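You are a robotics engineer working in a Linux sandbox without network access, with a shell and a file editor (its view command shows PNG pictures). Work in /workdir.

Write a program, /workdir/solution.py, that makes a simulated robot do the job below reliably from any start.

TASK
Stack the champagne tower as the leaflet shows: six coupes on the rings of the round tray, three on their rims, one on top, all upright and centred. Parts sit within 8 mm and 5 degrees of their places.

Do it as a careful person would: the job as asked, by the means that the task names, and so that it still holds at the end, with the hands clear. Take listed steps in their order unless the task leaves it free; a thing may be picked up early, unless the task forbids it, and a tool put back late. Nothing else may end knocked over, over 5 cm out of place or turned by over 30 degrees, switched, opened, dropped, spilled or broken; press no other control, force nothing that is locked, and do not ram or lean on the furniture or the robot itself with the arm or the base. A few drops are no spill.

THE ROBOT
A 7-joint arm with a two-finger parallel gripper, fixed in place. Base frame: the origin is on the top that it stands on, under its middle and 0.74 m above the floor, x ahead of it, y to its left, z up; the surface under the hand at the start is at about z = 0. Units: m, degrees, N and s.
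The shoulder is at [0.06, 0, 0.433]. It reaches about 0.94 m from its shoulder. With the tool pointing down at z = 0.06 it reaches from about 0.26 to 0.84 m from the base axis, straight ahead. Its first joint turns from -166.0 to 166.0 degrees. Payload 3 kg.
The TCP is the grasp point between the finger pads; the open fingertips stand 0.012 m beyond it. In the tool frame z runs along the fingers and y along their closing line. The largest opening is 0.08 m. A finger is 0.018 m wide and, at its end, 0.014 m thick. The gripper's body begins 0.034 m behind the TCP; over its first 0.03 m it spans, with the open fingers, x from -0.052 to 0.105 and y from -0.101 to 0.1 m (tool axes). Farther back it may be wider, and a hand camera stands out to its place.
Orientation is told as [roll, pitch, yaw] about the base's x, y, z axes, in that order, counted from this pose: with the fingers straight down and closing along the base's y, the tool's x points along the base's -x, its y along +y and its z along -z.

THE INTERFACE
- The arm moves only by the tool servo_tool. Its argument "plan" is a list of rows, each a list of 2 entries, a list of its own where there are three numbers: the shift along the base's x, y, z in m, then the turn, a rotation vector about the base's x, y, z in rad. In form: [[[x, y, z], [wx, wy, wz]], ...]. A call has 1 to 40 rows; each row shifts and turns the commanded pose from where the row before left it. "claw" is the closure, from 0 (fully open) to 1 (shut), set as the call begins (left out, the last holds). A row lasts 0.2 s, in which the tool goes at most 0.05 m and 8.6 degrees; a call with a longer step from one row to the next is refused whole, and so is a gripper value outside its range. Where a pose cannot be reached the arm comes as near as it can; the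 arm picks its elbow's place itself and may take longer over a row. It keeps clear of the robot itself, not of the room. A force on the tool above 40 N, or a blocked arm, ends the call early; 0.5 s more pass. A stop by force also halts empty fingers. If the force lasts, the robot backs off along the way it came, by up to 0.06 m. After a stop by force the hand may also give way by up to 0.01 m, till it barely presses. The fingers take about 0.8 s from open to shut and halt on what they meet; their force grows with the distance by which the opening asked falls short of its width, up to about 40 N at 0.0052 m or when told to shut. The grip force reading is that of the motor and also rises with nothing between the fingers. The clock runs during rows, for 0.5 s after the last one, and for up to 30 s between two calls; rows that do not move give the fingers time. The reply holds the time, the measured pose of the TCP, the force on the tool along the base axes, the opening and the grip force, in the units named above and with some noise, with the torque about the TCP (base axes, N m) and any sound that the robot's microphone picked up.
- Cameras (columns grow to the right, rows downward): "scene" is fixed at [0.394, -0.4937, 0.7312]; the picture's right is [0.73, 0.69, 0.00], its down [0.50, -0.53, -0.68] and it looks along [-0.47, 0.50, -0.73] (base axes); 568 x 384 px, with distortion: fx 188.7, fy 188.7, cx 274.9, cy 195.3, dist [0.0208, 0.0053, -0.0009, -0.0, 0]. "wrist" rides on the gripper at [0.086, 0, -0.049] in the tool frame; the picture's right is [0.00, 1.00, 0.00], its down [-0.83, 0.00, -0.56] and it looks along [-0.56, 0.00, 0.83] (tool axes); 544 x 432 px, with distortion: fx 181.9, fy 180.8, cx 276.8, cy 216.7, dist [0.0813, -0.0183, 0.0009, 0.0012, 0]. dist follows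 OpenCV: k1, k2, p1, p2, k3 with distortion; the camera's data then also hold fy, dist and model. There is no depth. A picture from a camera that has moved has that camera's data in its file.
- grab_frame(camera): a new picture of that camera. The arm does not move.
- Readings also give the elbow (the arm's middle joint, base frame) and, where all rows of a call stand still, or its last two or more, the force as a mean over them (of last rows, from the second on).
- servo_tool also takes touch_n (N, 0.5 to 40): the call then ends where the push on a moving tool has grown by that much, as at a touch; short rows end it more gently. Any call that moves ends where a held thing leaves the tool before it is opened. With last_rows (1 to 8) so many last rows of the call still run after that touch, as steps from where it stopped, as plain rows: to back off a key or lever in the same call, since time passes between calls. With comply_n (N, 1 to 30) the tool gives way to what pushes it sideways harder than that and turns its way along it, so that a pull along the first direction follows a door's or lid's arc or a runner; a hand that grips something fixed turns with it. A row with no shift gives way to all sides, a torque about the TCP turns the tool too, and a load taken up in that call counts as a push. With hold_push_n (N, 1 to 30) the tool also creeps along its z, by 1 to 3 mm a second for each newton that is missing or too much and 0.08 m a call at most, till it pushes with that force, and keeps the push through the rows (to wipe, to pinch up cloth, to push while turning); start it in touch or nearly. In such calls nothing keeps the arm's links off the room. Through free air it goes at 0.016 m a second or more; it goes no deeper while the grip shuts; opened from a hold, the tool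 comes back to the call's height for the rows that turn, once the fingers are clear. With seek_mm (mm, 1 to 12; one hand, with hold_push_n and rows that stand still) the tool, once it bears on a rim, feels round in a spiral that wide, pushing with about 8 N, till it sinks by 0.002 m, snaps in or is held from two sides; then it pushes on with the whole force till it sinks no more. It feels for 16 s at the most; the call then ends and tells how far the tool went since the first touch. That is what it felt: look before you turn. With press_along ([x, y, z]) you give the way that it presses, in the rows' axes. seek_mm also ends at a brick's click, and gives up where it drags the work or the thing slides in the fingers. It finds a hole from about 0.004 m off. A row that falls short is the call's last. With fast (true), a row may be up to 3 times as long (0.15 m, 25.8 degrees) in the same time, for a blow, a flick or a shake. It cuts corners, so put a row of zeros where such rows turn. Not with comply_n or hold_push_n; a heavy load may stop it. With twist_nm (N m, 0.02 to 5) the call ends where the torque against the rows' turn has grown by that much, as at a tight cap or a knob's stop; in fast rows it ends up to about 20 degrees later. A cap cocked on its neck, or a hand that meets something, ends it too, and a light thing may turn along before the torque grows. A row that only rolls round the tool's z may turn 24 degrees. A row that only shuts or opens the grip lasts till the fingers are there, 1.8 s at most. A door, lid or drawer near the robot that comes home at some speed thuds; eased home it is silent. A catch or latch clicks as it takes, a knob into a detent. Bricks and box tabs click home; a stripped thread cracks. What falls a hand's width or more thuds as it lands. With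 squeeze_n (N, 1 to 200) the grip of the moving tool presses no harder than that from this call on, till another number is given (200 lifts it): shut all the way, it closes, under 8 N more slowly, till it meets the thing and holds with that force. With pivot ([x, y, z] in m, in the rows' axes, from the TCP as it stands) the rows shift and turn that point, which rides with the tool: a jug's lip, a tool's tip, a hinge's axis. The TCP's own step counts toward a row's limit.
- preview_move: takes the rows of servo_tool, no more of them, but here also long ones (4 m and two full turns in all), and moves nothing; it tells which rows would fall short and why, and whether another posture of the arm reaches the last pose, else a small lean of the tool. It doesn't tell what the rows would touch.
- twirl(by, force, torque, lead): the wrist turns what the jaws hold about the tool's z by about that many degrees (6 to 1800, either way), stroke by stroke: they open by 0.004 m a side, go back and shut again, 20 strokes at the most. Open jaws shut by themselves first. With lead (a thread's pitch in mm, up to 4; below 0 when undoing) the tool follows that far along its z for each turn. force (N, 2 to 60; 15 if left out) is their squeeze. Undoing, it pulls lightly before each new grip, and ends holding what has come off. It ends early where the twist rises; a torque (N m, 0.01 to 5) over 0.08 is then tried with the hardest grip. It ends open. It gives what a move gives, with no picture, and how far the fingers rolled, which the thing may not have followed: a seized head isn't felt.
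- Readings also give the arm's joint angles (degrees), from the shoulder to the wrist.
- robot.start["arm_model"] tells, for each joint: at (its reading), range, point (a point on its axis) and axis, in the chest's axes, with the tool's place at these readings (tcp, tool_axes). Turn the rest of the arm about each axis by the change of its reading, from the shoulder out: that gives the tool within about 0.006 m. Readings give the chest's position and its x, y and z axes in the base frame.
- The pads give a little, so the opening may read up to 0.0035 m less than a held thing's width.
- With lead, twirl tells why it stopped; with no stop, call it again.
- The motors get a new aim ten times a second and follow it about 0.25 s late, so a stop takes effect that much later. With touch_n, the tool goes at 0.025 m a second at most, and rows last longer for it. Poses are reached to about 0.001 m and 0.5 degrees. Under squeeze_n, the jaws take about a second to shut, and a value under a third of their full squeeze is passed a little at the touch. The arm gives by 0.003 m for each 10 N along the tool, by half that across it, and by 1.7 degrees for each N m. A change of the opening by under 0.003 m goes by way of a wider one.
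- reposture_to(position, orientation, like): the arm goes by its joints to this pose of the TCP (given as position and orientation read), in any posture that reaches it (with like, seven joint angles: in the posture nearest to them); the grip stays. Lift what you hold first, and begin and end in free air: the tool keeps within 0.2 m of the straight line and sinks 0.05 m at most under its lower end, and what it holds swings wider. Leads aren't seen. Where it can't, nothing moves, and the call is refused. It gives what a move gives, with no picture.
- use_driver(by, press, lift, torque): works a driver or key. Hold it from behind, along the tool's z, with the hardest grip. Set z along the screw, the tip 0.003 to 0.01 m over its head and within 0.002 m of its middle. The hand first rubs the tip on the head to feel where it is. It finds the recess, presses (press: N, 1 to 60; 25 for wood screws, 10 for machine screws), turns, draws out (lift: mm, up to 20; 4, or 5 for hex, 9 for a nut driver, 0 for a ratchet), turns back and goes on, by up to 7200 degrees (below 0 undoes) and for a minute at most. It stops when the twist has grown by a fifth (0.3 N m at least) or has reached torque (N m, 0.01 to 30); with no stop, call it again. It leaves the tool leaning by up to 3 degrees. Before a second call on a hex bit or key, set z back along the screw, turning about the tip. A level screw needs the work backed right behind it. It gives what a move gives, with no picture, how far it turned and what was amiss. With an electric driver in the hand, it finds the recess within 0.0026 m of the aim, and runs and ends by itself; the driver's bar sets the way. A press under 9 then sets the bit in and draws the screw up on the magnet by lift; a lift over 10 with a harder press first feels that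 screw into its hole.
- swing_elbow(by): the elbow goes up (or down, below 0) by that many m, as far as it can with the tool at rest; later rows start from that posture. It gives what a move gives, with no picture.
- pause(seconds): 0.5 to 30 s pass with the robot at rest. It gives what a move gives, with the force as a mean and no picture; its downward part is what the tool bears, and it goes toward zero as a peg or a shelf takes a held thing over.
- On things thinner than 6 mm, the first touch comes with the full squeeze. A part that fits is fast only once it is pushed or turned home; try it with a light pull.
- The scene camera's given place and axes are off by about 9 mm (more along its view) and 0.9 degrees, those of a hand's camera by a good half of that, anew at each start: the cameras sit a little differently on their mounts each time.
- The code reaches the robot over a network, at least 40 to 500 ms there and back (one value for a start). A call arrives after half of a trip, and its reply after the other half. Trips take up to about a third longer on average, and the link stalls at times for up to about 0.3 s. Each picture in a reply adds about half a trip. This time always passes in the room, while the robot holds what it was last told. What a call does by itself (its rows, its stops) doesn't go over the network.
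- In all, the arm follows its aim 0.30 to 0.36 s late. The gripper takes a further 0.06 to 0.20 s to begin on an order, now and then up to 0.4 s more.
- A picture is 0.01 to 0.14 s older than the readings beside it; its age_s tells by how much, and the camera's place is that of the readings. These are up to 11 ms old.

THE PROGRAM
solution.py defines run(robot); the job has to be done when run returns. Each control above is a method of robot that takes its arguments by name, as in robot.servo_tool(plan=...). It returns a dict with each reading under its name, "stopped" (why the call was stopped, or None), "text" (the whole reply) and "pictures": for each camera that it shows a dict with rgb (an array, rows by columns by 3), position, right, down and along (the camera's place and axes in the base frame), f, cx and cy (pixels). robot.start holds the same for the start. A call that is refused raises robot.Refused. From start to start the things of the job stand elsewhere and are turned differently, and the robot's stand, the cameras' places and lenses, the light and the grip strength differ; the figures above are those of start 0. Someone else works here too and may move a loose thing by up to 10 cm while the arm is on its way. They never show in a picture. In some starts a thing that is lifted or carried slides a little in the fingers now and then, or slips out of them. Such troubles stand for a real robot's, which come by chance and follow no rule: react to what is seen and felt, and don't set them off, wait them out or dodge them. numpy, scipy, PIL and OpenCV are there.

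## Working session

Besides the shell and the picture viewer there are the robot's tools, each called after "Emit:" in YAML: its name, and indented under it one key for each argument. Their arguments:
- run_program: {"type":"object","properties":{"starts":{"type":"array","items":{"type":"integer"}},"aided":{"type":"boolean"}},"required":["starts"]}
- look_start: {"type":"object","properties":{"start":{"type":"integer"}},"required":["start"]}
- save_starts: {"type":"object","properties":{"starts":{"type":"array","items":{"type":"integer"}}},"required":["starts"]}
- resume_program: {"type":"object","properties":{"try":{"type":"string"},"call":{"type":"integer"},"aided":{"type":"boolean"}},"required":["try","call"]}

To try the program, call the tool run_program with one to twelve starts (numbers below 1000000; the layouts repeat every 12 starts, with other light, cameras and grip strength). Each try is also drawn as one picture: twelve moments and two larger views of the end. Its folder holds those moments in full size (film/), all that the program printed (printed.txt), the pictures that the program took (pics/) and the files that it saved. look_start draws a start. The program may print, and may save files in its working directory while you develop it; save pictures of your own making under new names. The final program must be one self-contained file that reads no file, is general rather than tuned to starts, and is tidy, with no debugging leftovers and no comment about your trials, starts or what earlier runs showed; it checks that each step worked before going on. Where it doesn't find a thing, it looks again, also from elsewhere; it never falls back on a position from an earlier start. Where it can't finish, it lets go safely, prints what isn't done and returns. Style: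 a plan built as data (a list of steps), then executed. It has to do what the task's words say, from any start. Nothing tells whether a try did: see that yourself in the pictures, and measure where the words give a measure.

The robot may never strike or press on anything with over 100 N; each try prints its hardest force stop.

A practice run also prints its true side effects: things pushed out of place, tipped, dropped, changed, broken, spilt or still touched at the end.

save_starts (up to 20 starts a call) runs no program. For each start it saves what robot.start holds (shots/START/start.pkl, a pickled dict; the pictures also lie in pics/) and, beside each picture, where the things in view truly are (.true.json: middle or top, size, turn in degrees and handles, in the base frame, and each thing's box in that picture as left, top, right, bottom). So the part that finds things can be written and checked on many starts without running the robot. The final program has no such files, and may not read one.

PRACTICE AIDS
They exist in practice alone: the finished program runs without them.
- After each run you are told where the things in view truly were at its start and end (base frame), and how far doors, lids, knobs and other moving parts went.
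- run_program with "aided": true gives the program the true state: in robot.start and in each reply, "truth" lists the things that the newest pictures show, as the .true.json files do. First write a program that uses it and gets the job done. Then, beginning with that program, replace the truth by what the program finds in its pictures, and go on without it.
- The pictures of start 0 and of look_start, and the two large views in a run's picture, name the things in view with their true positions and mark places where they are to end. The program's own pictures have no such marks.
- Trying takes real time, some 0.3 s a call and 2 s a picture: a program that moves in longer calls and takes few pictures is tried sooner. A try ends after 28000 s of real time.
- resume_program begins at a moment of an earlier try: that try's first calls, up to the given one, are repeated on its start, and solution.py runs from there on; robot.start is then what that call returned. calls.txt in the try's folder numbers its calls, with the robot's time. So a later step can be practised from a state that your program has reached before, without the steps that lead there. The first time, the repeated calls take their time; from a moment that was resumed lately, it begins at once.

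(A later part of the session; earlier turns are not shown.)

View /workdir/dev/maps.png

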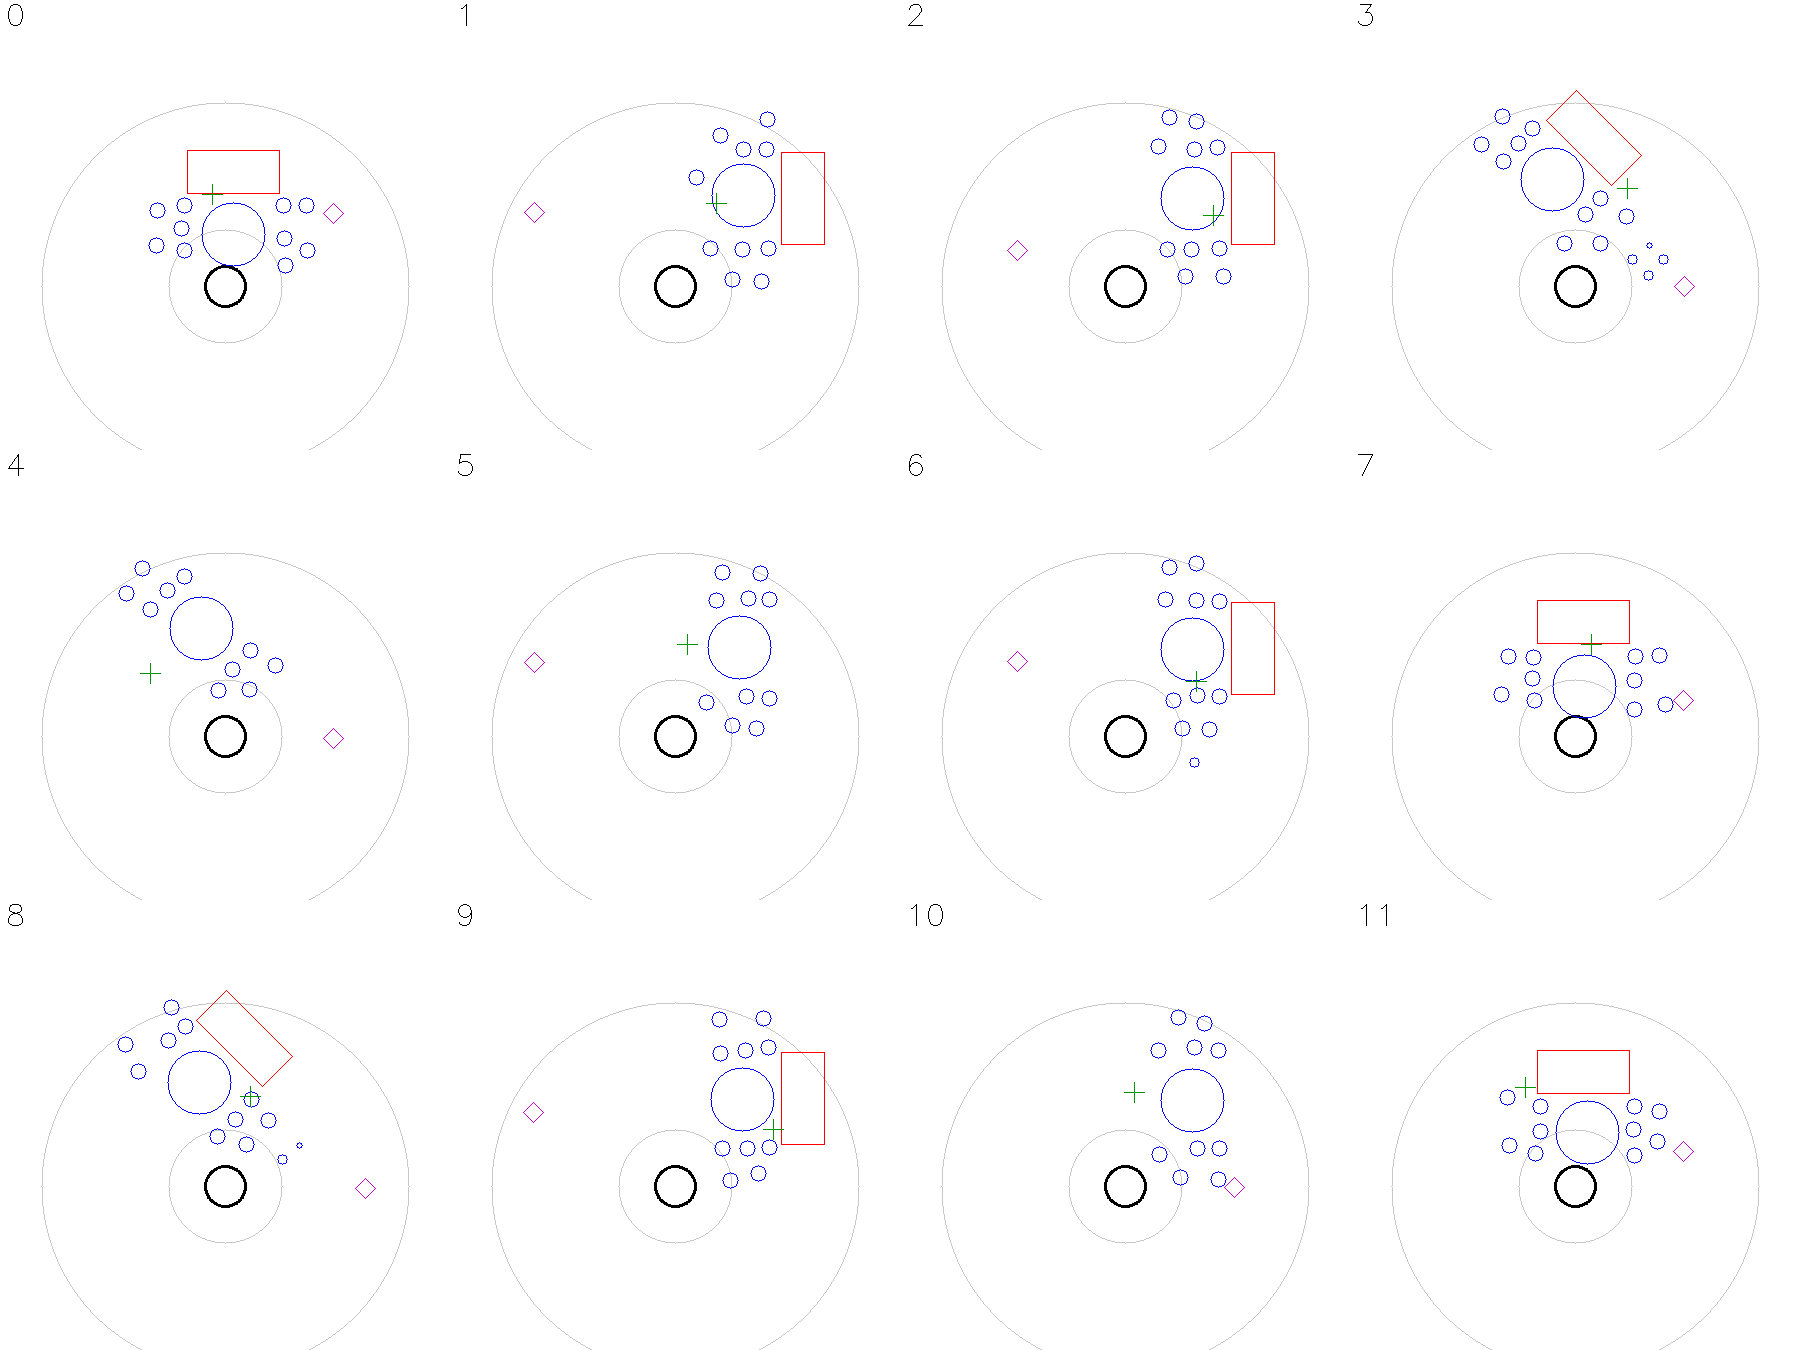

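View /workdir/dev/sc.png

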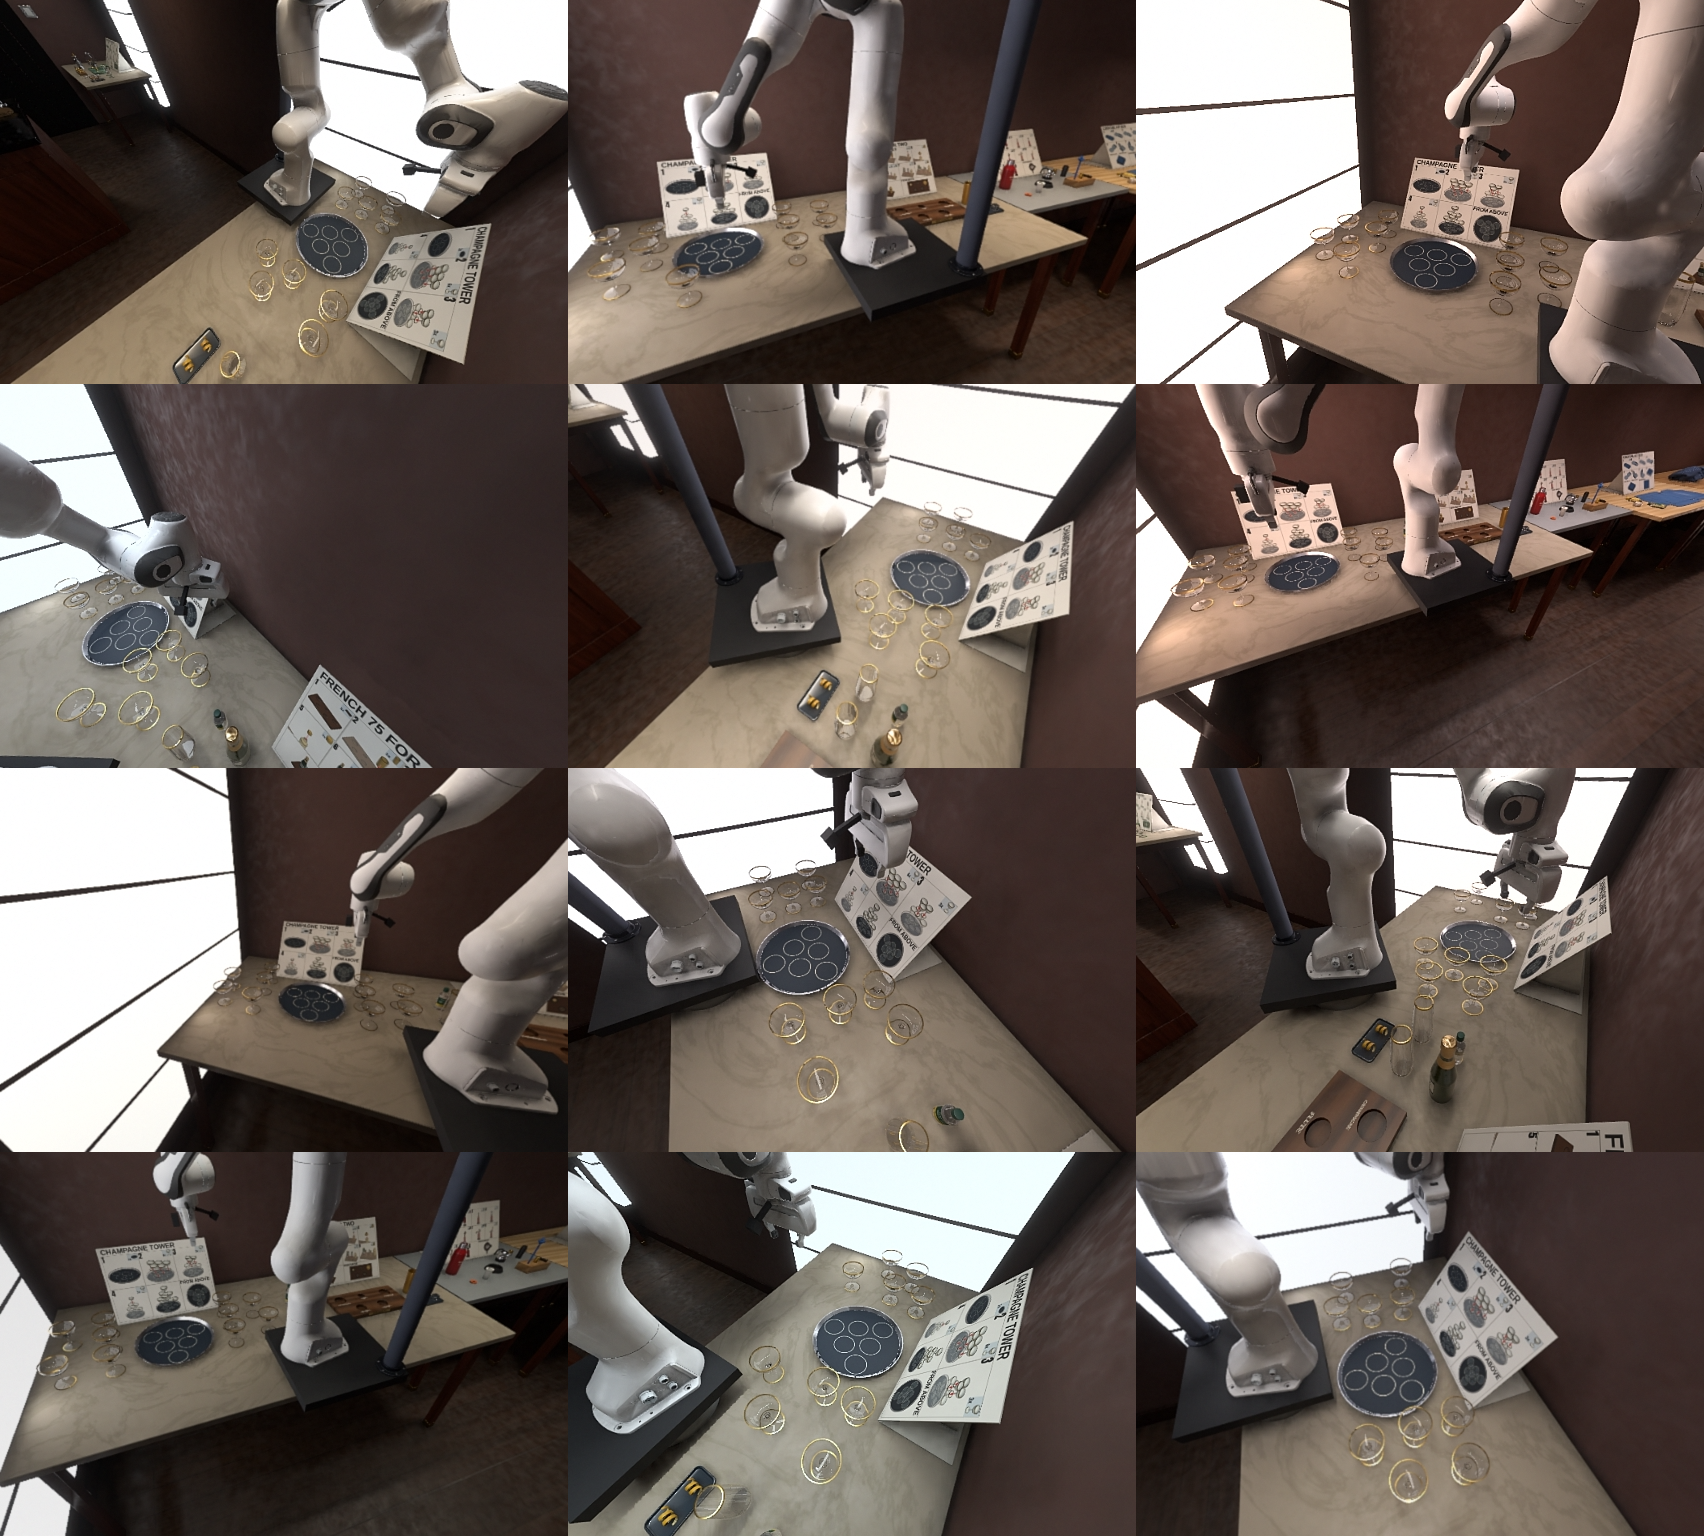

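View /workdir/dev/wr.png

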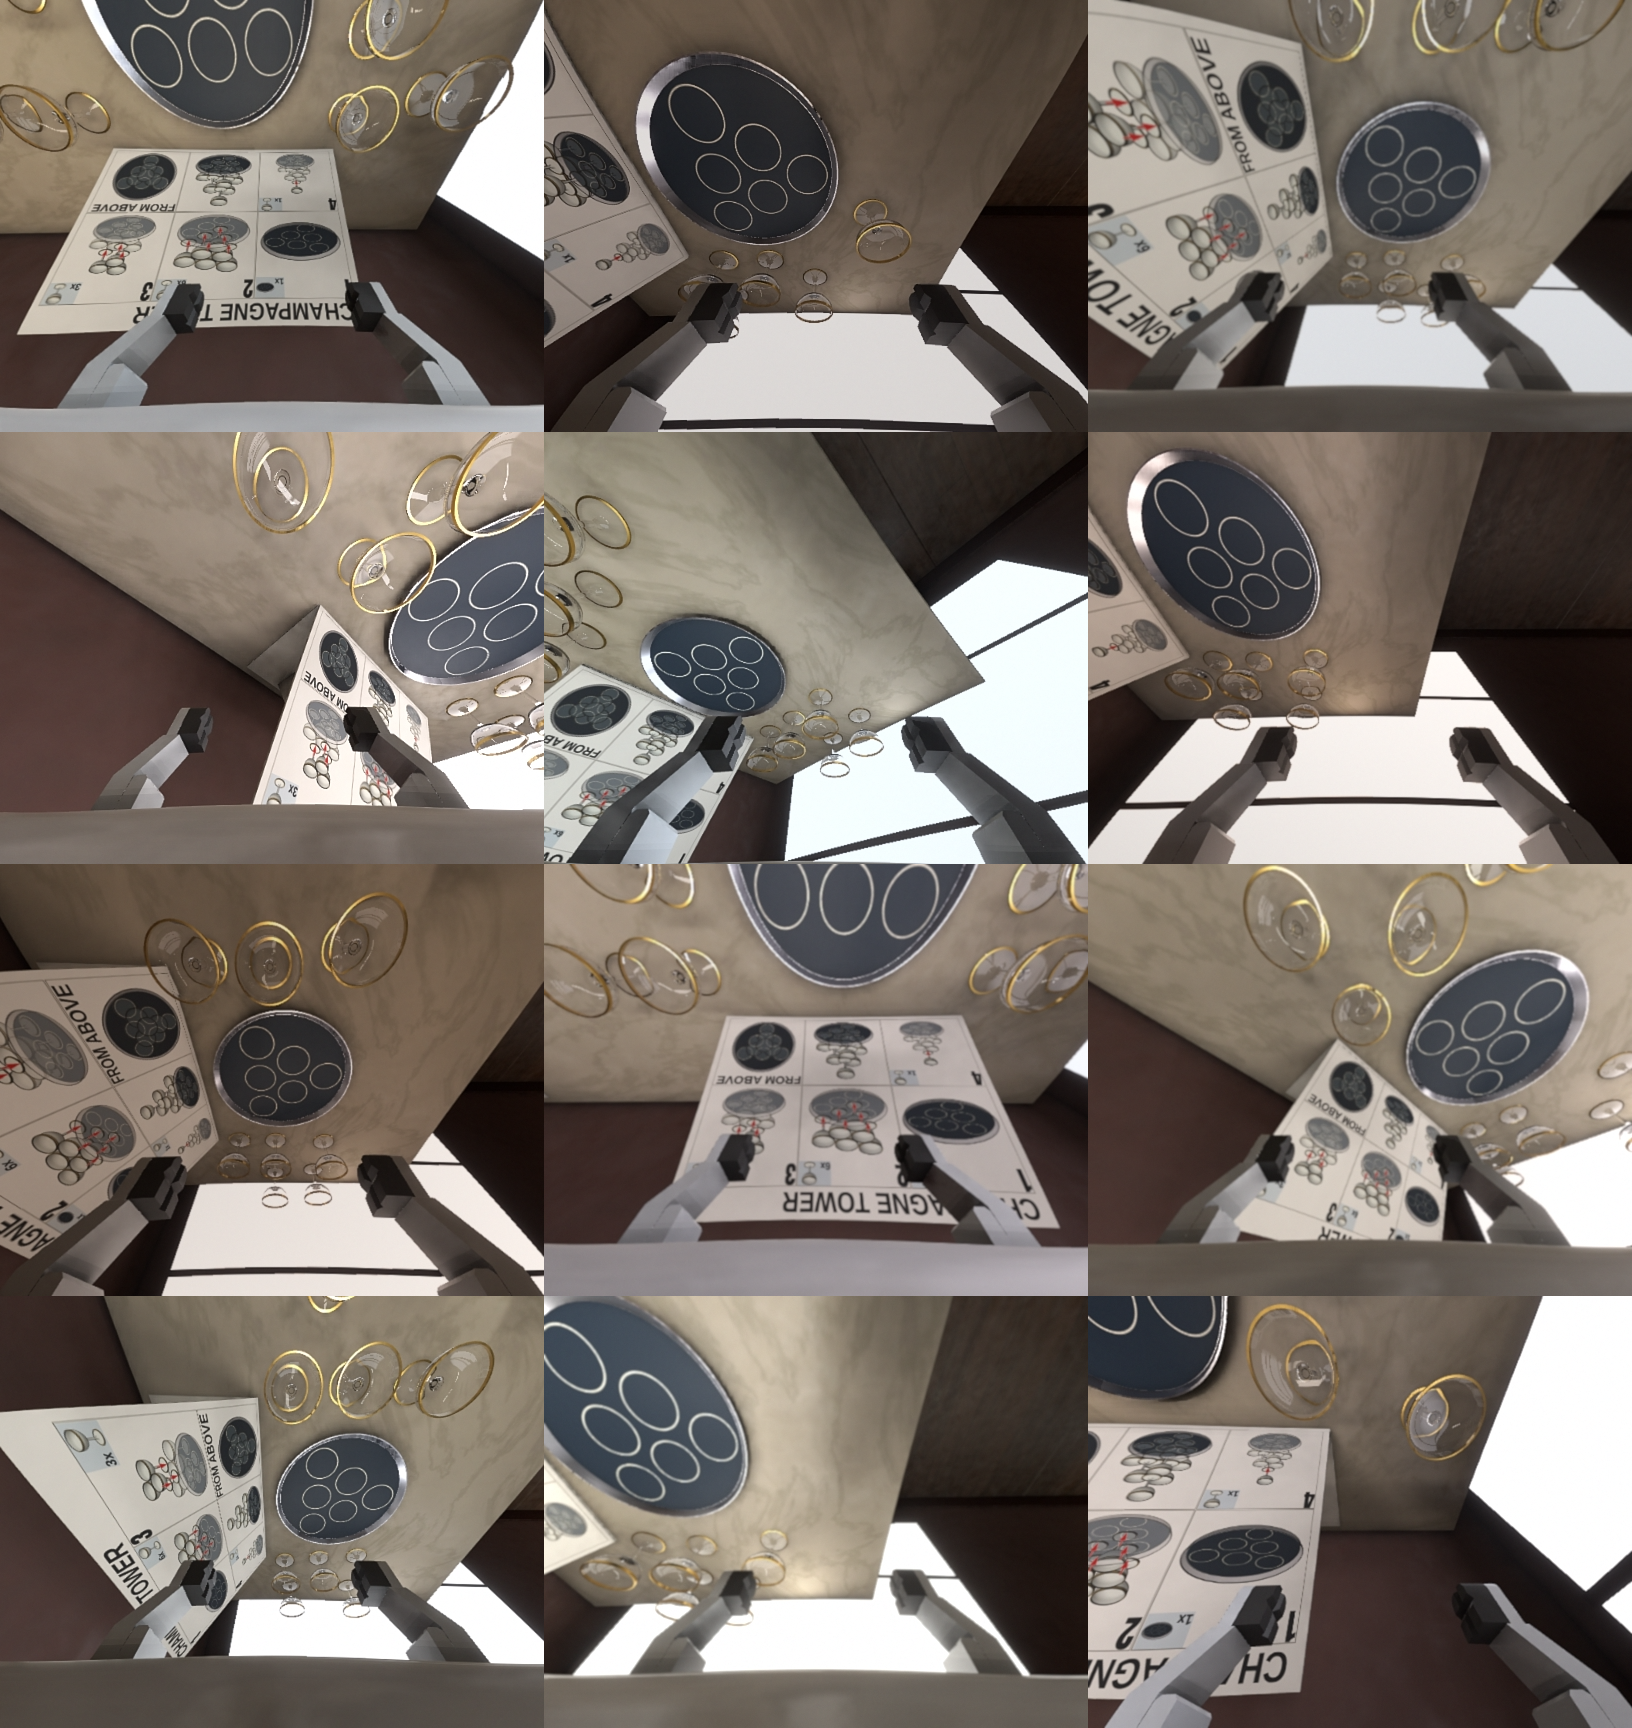

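```bash
cd /workdir; cat > dev/lib0.py <<'E'
import numpy as np, time, pickle
from scipy.spatial.transform import Rotation as Rot
R0=np.diag([-1.,1,-1])
def RM(o): return Rot.from_euler('xyz',o,degrees=True).as_matrix()@R0
def ORI(R): return Rot.from_matrix(R@R0).as_euler('xyz',degrees=True)
class Arm:
    def __init__(s,robot):
        s.r=robot; s.last=robot.start; s.n=0
    @property
    def p(s): return np.array(s.last['position'],float)
    @property
    def R(s): return RM(s.last['orientation'])
    def rows(s,p,R,step=0.04,ang=7):
        d=np.array(p)-s.p; w=Rot.from_matrix(R@s.R.T).as_rotvec()
        n=int(max(1,np.ceil(np.linalg.norm(d)/step),np.ceil(np.degrees(np.linalg.norm(w))/ang)))
        return [[list(map(float,d/n)),list(map(float,w/n))]]*n
    def go(s,p,R=None,step=0.04,still=1,**k):
        R=s.R if R is None else R
        rows=s.rows(p,R,step)+[[[0,0,0],[0,0,0]]]*still
        for i in range(0,len(rows),40):
            s.last=s.r.servo_tool(plan=rows[i:i+40],**k)
        s.show('go',p,R)
        return s.last
    def hold(s,n=3,**k):
        s.last=s.r.servo_tool(plan=[[[0,0,0],[0,0,0]]]*n,**k); s.show('hold'); return s.last
    def show(s,tag,p=None,R=None):
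        l=s.last
        e='' if p is None else ' err %s %.2f'%(np.round((s.p-p)*1000,1),np.degrees(Rot.from_matrix(R@s.R.T).magnitude()))
        print(tag,'t',l['clock'],l['position'],l['orientation'],e,'F',l['ft_force'],'T',l['ft_torque'],'w',l['width'],l['finger_force'],'q',l['joint angles'],l['stopped'],list(l.get('pictures',{})))
    def snap(s,cam='wrist'):
        r=s.r.grab_frame(camera=cam); s.n+=1
        pickle.dump((r,{k:v for k,v in s.last.items() if k!='pictures'}),open('snap%02d.pkl'%s.n,'wb'))
        return r
E
cat dev/lib0.py - > solution.py <<'E'
def run(robot):
    a=Arm(robot)
    print([m for m in dir(robot) if not m.startswith('_')])
    t=time.time()
    r=a.go([0.45,-0.2,0.3],RM([0,0,0])); print(r['text'],time.time()-t)
    r=a.snap(); print(r['text'],r.keys(),time.time()-t)
    a.go([0.47,-0.42,0.26],RM([0,-10,-90])); a.snap()
    a.go([0.47,-0.31,0.20],RM([0,25,0])); a.snap()
    g=np.array([0.555,-0.096,0])
    a.go(g+[-0.12,0,0.2],RM([0,-30,0]))
    a.go(g+[-0.06,0,0.08],RM([0,-30,0])); a.snap(); a.snap('scene')
    a.go(g+[-0.05,0,0.085],RM([0,-50,0])); a.snap()
    a.go(g+[-0.1,0,0.16],RM([0,0,0]))
    a.go(g+[0.0,0,0.13],RM([0,0,0])); a.snap()
    a.go(g+[0.08,0,0.13],RM([0,0,0])); a.snap()
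    r=robot.preview_move(plan=[[[-0.45,0,0],[0,0,0]]]); print(r)
    r=robot.preview_move(plan=[[[-0.1,0,0],[0,0,0]]]); print(r)
    r=robot.pause(seconds=1.0); print(r)
E
```

```text
(no output)
```

Emit:
run_program:
  starts: [1]
  aided: true

```text
start 1: the program ran to its end; ended at 23 s after 20 calls; force stops 0; side effects: none; picture: runs/003_start1/film.png
truly, at the start (base frame, m): tower tray middle [0.476, -0.311, 0.008], turned -180.0 degrees; champagne coupe middle [0.555, -0.096, 0.045], turned -157.0 degrees; champagne coupe middle [0.686, -0.31, 0.045], turned -174.0 degrees; champagne coupe middle [0.686, -0.416, 0.045], turned -178.0 degrees; champagne coupe middle [0.749, -0.207, 0.045], turned 173.0 degrees; champagne coupe middle [0.819, -0.422, 0.045], turned -167.0 degrees; champagne coupe middle [0.233, -0.161, 0.045], turned 162.0 degrees; champagne coupe middle [0.229, -0.305, 0.045], turned -170.0 degrees; champagne coupe middle [0.234, -0.426, 0.045], turned -177.0 degrees; champagne coupe middle [0.092, -0.261, 0.045], turned 148.0 degrees; champagne coupe middle [0.082, -0.391, 0.045], turned -169.0 degrees; leaflet middle [0.46, -0.582, 0.133], turned 180.0 degrees
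truly, at the end (base frame, m): tower tray middle [0.476, -0.311, 0.008], turned -180.0 degrees; champagne coupe middle [0.555, -0.096, 0.045], turned -157.0 degrees; champagne coupe middle [0.686, -0.31, 0.045], turned -174.0 degrees; champagne coupe middle [0.686, -0.416, 0.045], turned -178.0 degrees; champagne coupe middle [0.749, -0.207, 0.045], turned 173.0 degrees; champagne coupe middle [0.819, -0.422, 0.045], turned -167.0 degrees; champagne coupe middle [0.233, -0.161, 0.045], turned 162.0 degrees; champagne coupe middle [0.229, -0.305, 0.045], turned -170.0 degrees; champagne coupe middle [0.234, -0.426, 0.045], turned -177.0 degrees; champagne coupe middle [0.092, -0.261, 0.045], turned 148.0 degrees; champagne coupe middle [0.082, -0.391, 0.045], turned -169.0 degrees
d': None, 'text': 'clock: 23.2\nposition: [0.6347, -0.0958, 0.1301]\norientation: [0.3, -0.1, -0.3]\nft_force: [-0.4, -0.1, -0.1]\nmean force: [-0.09, -0.09, -0.17]\nft_torque: [0.03, -0.01, -0.01]\nwidth: 0.0797\nfinger_force: 0.1\njoint angles: [-3.5, 35.3, -5.5, 118.3, 7.7, 26.7, -14.6]\nelbow: [0.3091, -0.0233, 0.6446]\nchest position: [-0.0003, -0.0001, 0.433]\nchest axes: [[1.0, 0.0, 0.0], [0.0, 1.0, 0.0], [0.0, 0.0, 1.0]]', 'clock': 23.2, 'position': [0.6347, -0.0958, 0.1301], 'orientation': [0.3, -0.1, -0.3], 'ft_force': [-0.4, -0.1, -0.1], 'mean force': [-0.09, -0.09, -0.17], 'ft_torque': [0.03, -0.01, -0.01], 'width': 0.0797, 'finger_force': 0.1, 'joint angles': [-3.5, 35.3, -5.5, 118.3, 7.7, 26.7, -14.6], 'elbow': [0.3091, -0.0233, 0.6446], 'chest position': [-0.0003, -0.0001, 0.433], 'chest axes': [[1.0, 0.0, 0.0], [0.0, 1.0, 0.0], [0.0, 0.0, 1.0]], 'truth': [{'name': 'tower tray', 'centre': [0.476, -0.311, 0.008], 'size': [0.296, 0.296, 0.016], 'yaw': -180.0, 'tilt': 0, 'foot_top_z':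 [0.0, 0.016]}, {'name': 'champagne coupe', 'centre': [0.555, -0.096, 0.045], 'size': [0.081, 0.079, 0.09], 'yaw': -157.0, 'tilt': 0, 'foot_top_z': [0.0, 0.09]}, {'name': 'champagne coupe', 'centre': [0.686, -0.31, 0.045], 'size': [0.081, 0.079, 0.09], 'yaw': -174.0, 'tilt': 0, 'foot_top_z': [0.0, 0.09]}, {'name': 'champagne coupe', 'centre': [0.686, -0.416, 0.045], 'size': [0.081, 0.079, 0.09], 'yaw': -178.0, 'tilt': 0, 'foot_top_z': [0.0, 0.09]}, {'name': 'champagne coupe', 'centre': [0.749, -0.207, 0.045], 'size': [0.081, 0.079, 0.09], 'yaw': 173.0, 'tilt': 0, 'foot_top_z': [0.0, 0.09]}, {'name': 'champagne coupe', 'centre': [0.819, -0.422, 0.045], 'size': [0.081, 0.079, 0.09], 'yaw': -167.0, 'tilt': 0, 'foot_top_z': [0.0, 0.09]}, {'name': 'champagne coupe', 'centre': [0.233, -0.161, 0.045], 'size': [0.081, 0.079, 0.09], 'yaw': 162.0, 'tilt': 0, 'foot_top_z': [0.0, 0.09]}, {'name': 'champagne coupe', 'centre': [0.229, -0.305, 0.045], 'size': [0.081, 0.079, 0.09], 'yaw': -170.0, 'tilt': 0, 'foot_top_z': [0.0, 0.09]}, {'name': 'champagne coupe', 'centre': [0.234, -0.426, 0.045], 'size': [0.081, 0.079, 0.09], 'yaw': -177.0, 'tilt': 0, 'foot_top_z': [0.0, 0.09]}, {'name': 'champagne coupe', 'centre': [0.092, -0.261, 0.045], 'size': [0.081, 0.079, 0.09], 'yaw': 148.0, 'tilt': 0, 'foot_top_z': [0.0, 0.09]}, {'name': 'champagne coupe', 'centre': [0.082, -0.391, 0.045], 'size': [0.081, 0.079, 0.09], 'yaw': -169.0, 'tilt': 0, 'foot_top_z': [0.0, 0.09]}], 'pictures': {}}
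```

```bash
cd /workdir; ls -R runs/003_start1; cut -c1-420 runs/003_start1/printed.txt; cat runs/003_start1/calls.txt | cut -c1-150
```

```text
runs/003_start1:
calls.txt
film
film.png
pics
printed.txt
snap01.pkl
snap02.pkl
snap03.pkl
snap04.pkl
snap05.pkl
snap06.pkl
snap07.pkl
snap08.pkl
solution.py

runs/003_start1/film:
00_0s.png
01_0s.png
02_5s.png
03_5s.png
04_13s.png
05_13s.png
06_14s.png
07_14s.png
08_20s.png
09_20s.png
10_23s.png
11_23s.png

runs/003_start1/pics:
000_scene.json
000_scene.png
000_wrist.json
000_wrist.png
002_wrist.json
002_wrist.png
005_wrist.json
005_wrist.png
007_wrist.json
007_wrist.png
011_wrist.json
011_wrist.png
012_scene.json
012_scene.png
014_wrist.json
014_wrist.png
018_wrist.json
018_wrist.png
020_wrist.json
020_wrist.png
['Refused', 'start']
go t 1.4 [0.4493, -0.1998, 0.2999] [0.0, 0.0, 0.0]  err [-0.7  0.2 -0.1] 0.00 F [0.1, 0.5, 0.0] T [0.02, 0.02, -0.04] w 0.0797 0.1 q [-26.5, -6.5, -0.7, 148.0, -0.1, 38.5, -27.1] None []
clock: 1.4
position: [0.4493, -0.1998, 0.2999]
orientation: [0.0, 0.0, 0.0]
ft_force: [0.1, 0.5, 0.0]
ft_torque: [0.02, 0.02, -0.04]
width: 0.0797
finger_force: 0.1
joint angles: [-26.5, -6.5, -0.7, 148.0, -0.1, 38.5, -27.1]
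elbow: [0.1001, -0.0206, 0.7537]
joints allow a turn about the tool's z of: [150.0, -180.0]
chest position: [-0.0003, -0.0001, 0.433]
chest axes: [[1.0, 0.0, 0.0], [0.0, 1.0, 0.0], [0.0, 0.0, 1.0]] 0.7679932117462158
taken dict_keys(['stopped', 'text', 'taken', 'truth', 'pictures']) 1.5717928409576416
go t 5.2 [0.471, -0.4203, 0.2596] [-0.3, -10.0, -89.9]  err [ 1.  -0.3 -0.4] 0.30 F [0.0, 0.2, -0.1] T [0.02, 0.03, 0.0] w 0.0797 0.1 q [-29.7, 18.6, -15.0, 124.4, -5.2, 30.9, 50.6] None []
go t 9.2 [0.4698, -0.3089, 0.2002] [0.3, 25.0, -0.2]  err [-0.2  1.1  0.2] 0.43 F [0.9, 0.5, -0.4] T [0.0, -0.01, -0.04] w 0.0797 0.0 q [-35.1, 25.7, 2.0, 117.8, -16.3, 59.2, -21.7] None []
go t 12.7 [0.4347, -0.0971, 0.1993] [-0.3, -29.8, 0.1]  err [-0.3 -1.1 -0.7] 0.33 F [0.0, 0.4, -0.2] T [0.01, 0.03, 0.01] w 0.0797 0.0 q [-82.2, 27.6, 67.4, 169.3, 26.3, -32.8, -50.1] None []
go t 13.9 [0.4454, -0.0981, 0.1816] [-0.1, -29.8, 0.1]  err [-49.6  -2.1 101.6] 0.22 F [-0.1, 0.6, -0.1] T [0.05, 0.02, -0.01] w 0.0797 0.0 q [-58.4, 22.1, 38.9, 167.7, 3.0, -32.8, -28.0] None []
go t 15.3 [0.4462, -0.0983, 0.1805] [-0.1, -29.7, 0.1]  err [-58.8  -2.3  95.5] 20.30 F [1.0, -0.2, -0.5] T [0.0, 0.04, 0.01] w 0.0797 0.1 q [-56.1, 21.8, 36.2, 167.5, 1.1, -32.8, -26.2] None []
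go t 17.6 [0.4551, -0.0945, 0.1603] [0.3, -0.1, 0.1]  err [0.1 1.5 0.3] 0.33 F [-0.3, -0.2, -0.5] T [0.01, -0.01, 0.02] w 0.0797 0.0 q [-4.9, 13.0, -6.9, 153.9, 8.0, 13.2, -19.6] None []
go t 19.5 [0.5553, -0.0953, 0.1307] [-0.2, 0.1, 0.2]  err [0.3 0.7 0.7] 0.30 F [-0.6, -0.5, -0.3] T [-0.01, 0.03, 0.02] w 0.0797 0.1 q [-3.8, 27.4, -5.9, 134.4, 7.9, 18.6, -16.7] None []
go t 21.1 [0.6346, -0.0958, 0.13] [0.2, 0.0, -0.3]  err [-0.4  0.2  0. ] 0.36 F [0.3, -0.9, 0.4] T [-0.01, -0.01, -0.01] w 0.0797 0.1 q [-3.4, 35.3, -5.6, 118.2, 7.7, 26.8, -14.5] None []
{'stopped': None, 'text': "would fall short: row 1 (row 1: the arm would meet the robot's body; short by 0.01 m and 0.0 degrees; no clear posture reaches the last pose from here; it does with the tool turned by [0.0, 15.0, 0.0] degrees about the base axes)", 'would fall short': "row 1 (row 1: the arm would meet the robot's body; short by 0.01 m and 0.0 degrees; no clear posture reaches the last pose from here; it doe
{'stopped': None, 'text': 'every row is in reach', 'every row is in reach': '', 'truth': [{'name': 'tower tray', 'centre': [0.476, -0.311, 0.008], 'size': [0.296, 0.296, 0.016], 'yaw': -180.0, 'tilt': 0, 'foot_top_z': [0.0, 0.016]}, {'name': 'champagne coupe', 'centre': [0.555, -0.096, 0.045], 'size': [0.081, 0.079, 0.09], 'yaw': -157.0, 'tilt': 0, 'foot_top_z': [0.0, 0.09]}, {'name': 'champagne coupe', 'centre': [0.
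{'stopped': None, 'text': 'clock: 23.2\nposition: [0.6347, -0.0958, 0.1301]\norientation: [0.3, -0.1, -0.3]\nft_force: [-0.4, -0.1, -0.1]\nmean force: [-0.09, -0.09, -0.17]\nft_torque: [0.03, -0.01, -0.01]\nwidth: 0.0797\nfinger_force: 0.1\njoint angles: [-3.5, 35.3, -5.5, 118.3, 7.7, 26.7, -14.6]\nelbow: [0.3091, -0.0233, 0.6446]\nchest position: [-0.0003, -0.0001, 0.433]\nchest axes: [[1.0, 0.0, 0.0], [0.0, 1.0, 0.
1 1.4 s servo_tool
2 1.5 s grab_frame
3 5.2 s servo_tool
4 5.3 s grab_frame
5 9.2 s servo_tool
6 9.3 s grab_frame
7 12.7 s servo_tool
8 13.9 s servo_tool
9 14.1 s grab_frame
10 14.3 s grab_frame
11 15.3 s servo_tool
12 15.5 s grab_frame
13 17.6 s servo_tool
14 19.5 s servo_tool
15 19.6 s grab_frame
16 21.1 s servo_tool
17 21.2 s grab_frame
18 21.4 s preview_move
19 21.6 s preview_move
20 23.2 s pause
```

```bash
cd /workdir; python3 -c "
import cv2,numpy as np
d='runs/003_start1/pics/'
L=[cv2.resize(cv2.imread(d+n+'_wrist.png'),None,fx=1.7,fy=1.7,interpolation=cv2.INTER_CUBIC) for n in ['005','011','018','020']]
cv2.imwrite('dev/a.png',np.vstack([np.hstack(L[:2]),np.hstack(L[2:])]))
"
```

```text
(no output)
```

View /workdir/dev/a.png

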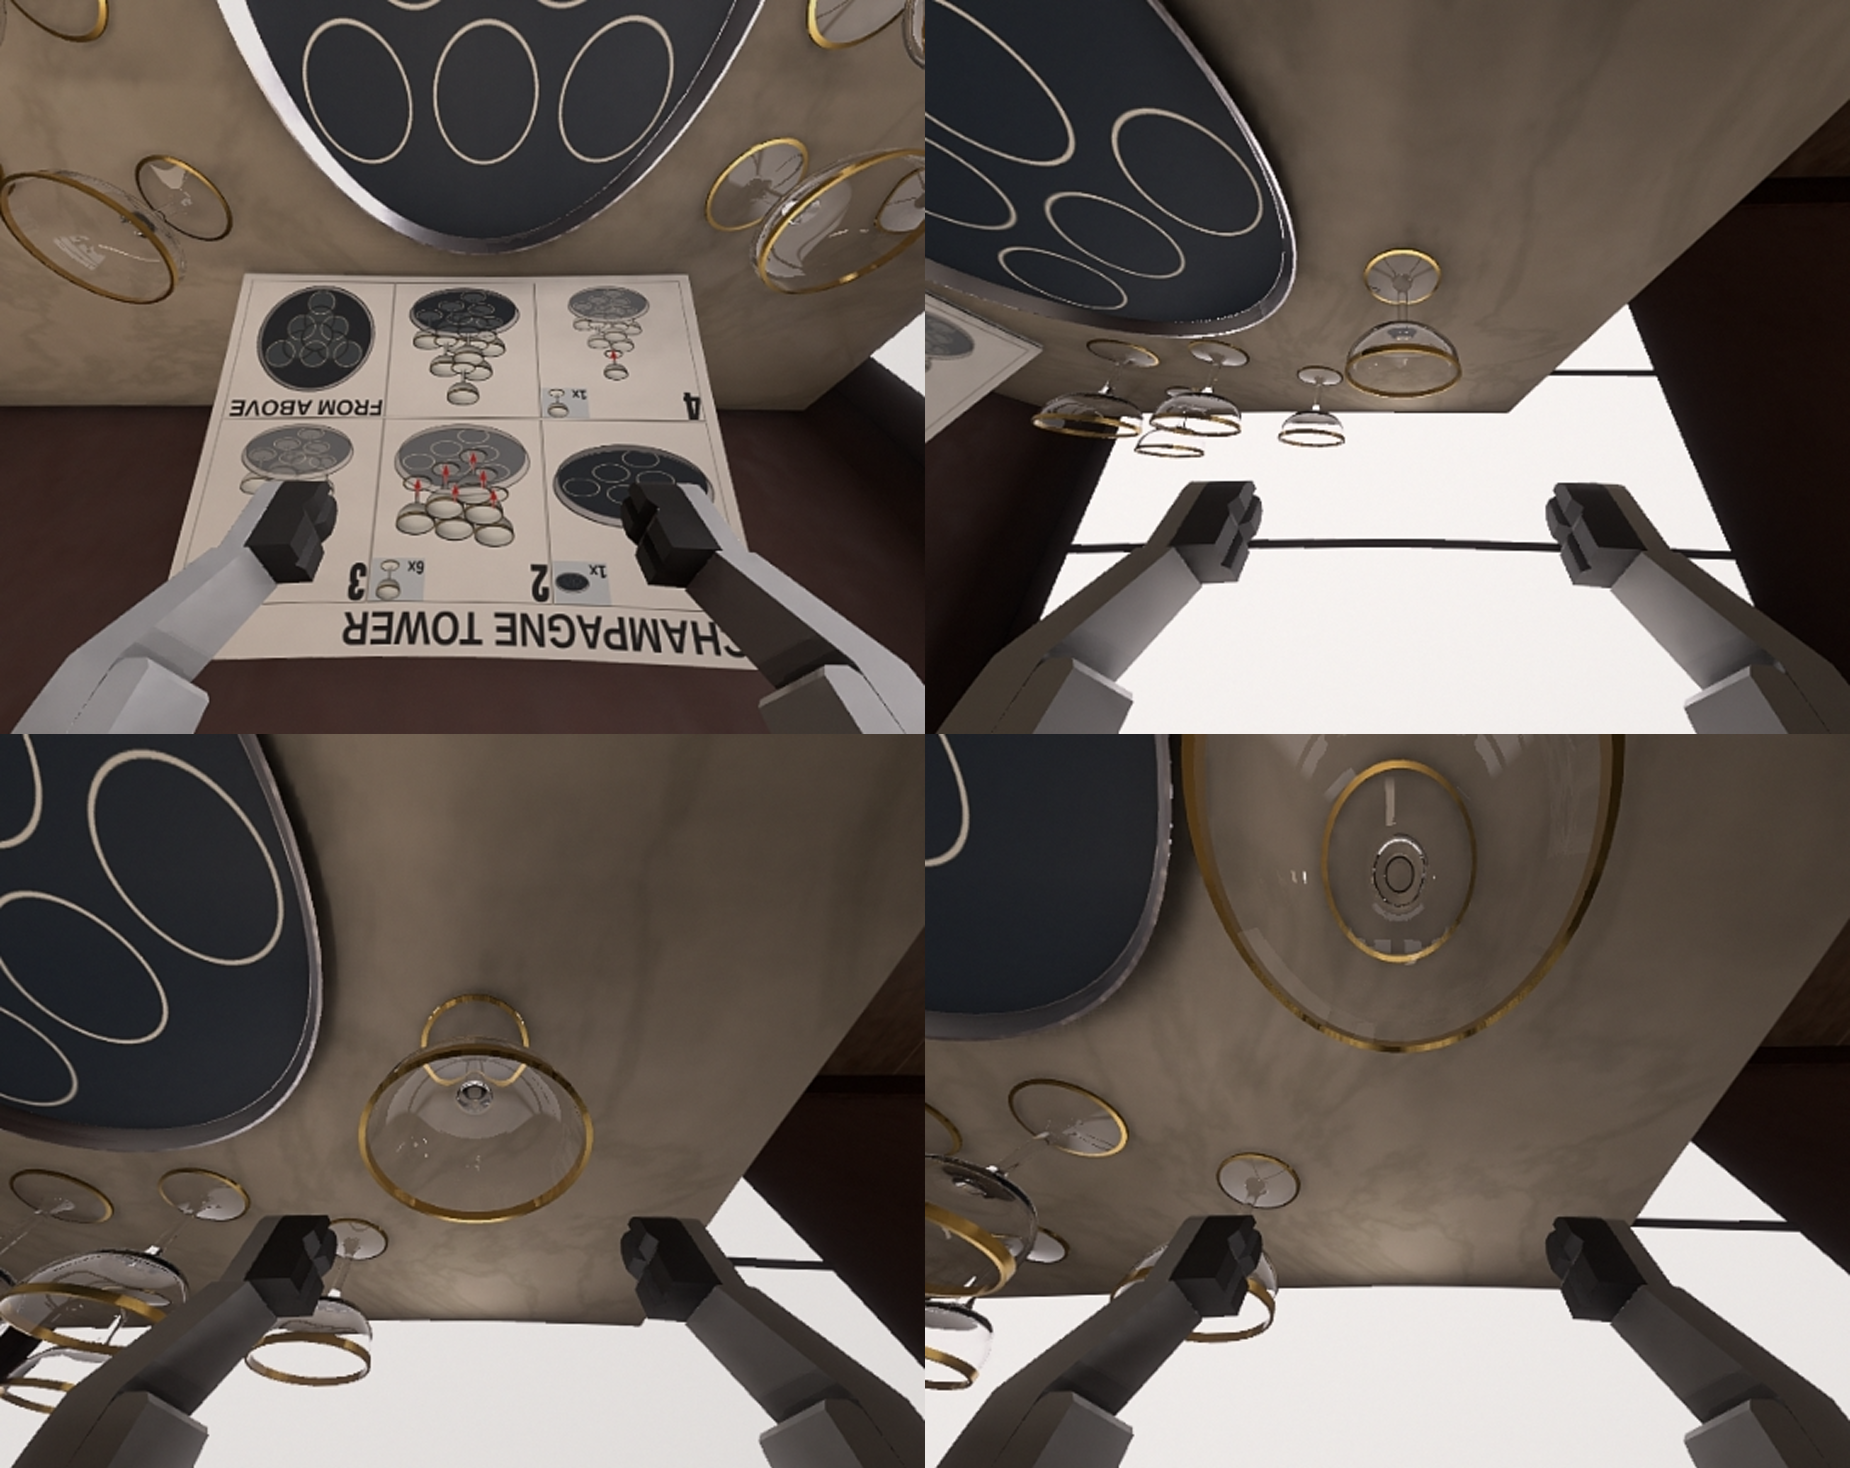

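View /workdir/runs/003_start1/film.png

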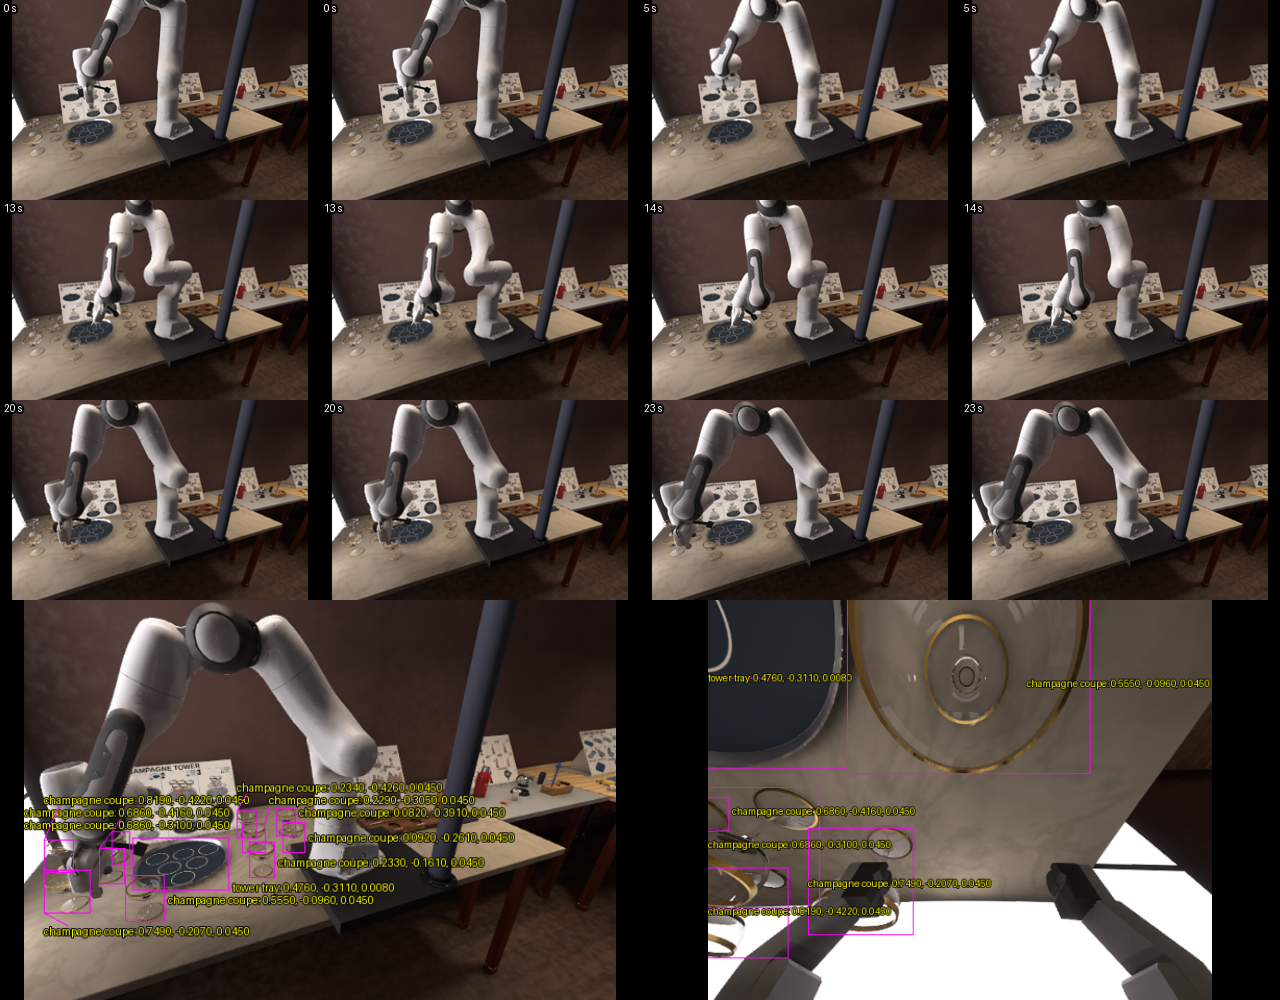

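```bash
cd /workdir; cat > dev/cam.py <<'E'
import numpy as np,cv2,json,pickle
def load(path):
    c=json.load(open(path+'.json')); c['rgb']=cv2.imread(path+'.png')[...,::-1].copy(); return c
def proj(c,P):
    P=np.asarray(P,float); d=P-np.array(c['position'])
    x=d@np.array(c['right']);y=d@np.array(c['down']);z=d@np.array(c['along'])
    x=x/z;y=y/z;k1,k2,p1,p2,k3=c['dist'];r=x*x+y*y
    g=1+r*(k1+r*(k2+r*k3))
    return np.stack([c['f']*(x*g+2*p1*x*y+p2*(r+2*x*x))+c['cx'],c['fy']*(y*g+p1*(r+2*y*y)+2*p2*x*y)+c['cy']],-1)
def ortho(c,o,ex,ey,w,h,s):
    u,v=np.meshgrid((np.arange(w)-w/2)*s,(np.arange(h)-h/2)*s)
    P=np.array(o)+u[...,None]*np.array(ex)+v[...,None]*np.array(ey)
    q=proj(c,P).astype(np.float32)
    return cv2.remap(c['rgb'],q[...,0],q[...,1],cv2.INTER_CUBIC)
E
cd dev; python3 -c "
from cam import *
d='../runs/003_start1/pics/'
c=load(d+'011_wrist')
A=ortho(c,[0.555,-0.096,0.05],[0,1,0],[0,0,-1],700,800,0.0002)
c=load(d+'018_wrist')
g=np.array([0.686,-0.31,0.05]);g=np.array([0.749,-0.207,0.05]);n=g-c['position'];n[2]=0;n/=np.linalg.norm(n)
B=ortho(c,g,[-n[1],n[0],0],[0,0,-1],700,800,0.0002)
c=load(d+'007_wrist')
C=ortho(c,[0.476,-0.311,0.004],[0,-1,0],[-1,0,0],800,800,0.0004)
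cv2.imwrite('a.png',np.hstack([A,B,C])[...,::-1])
"
```

```text
(no output)
```

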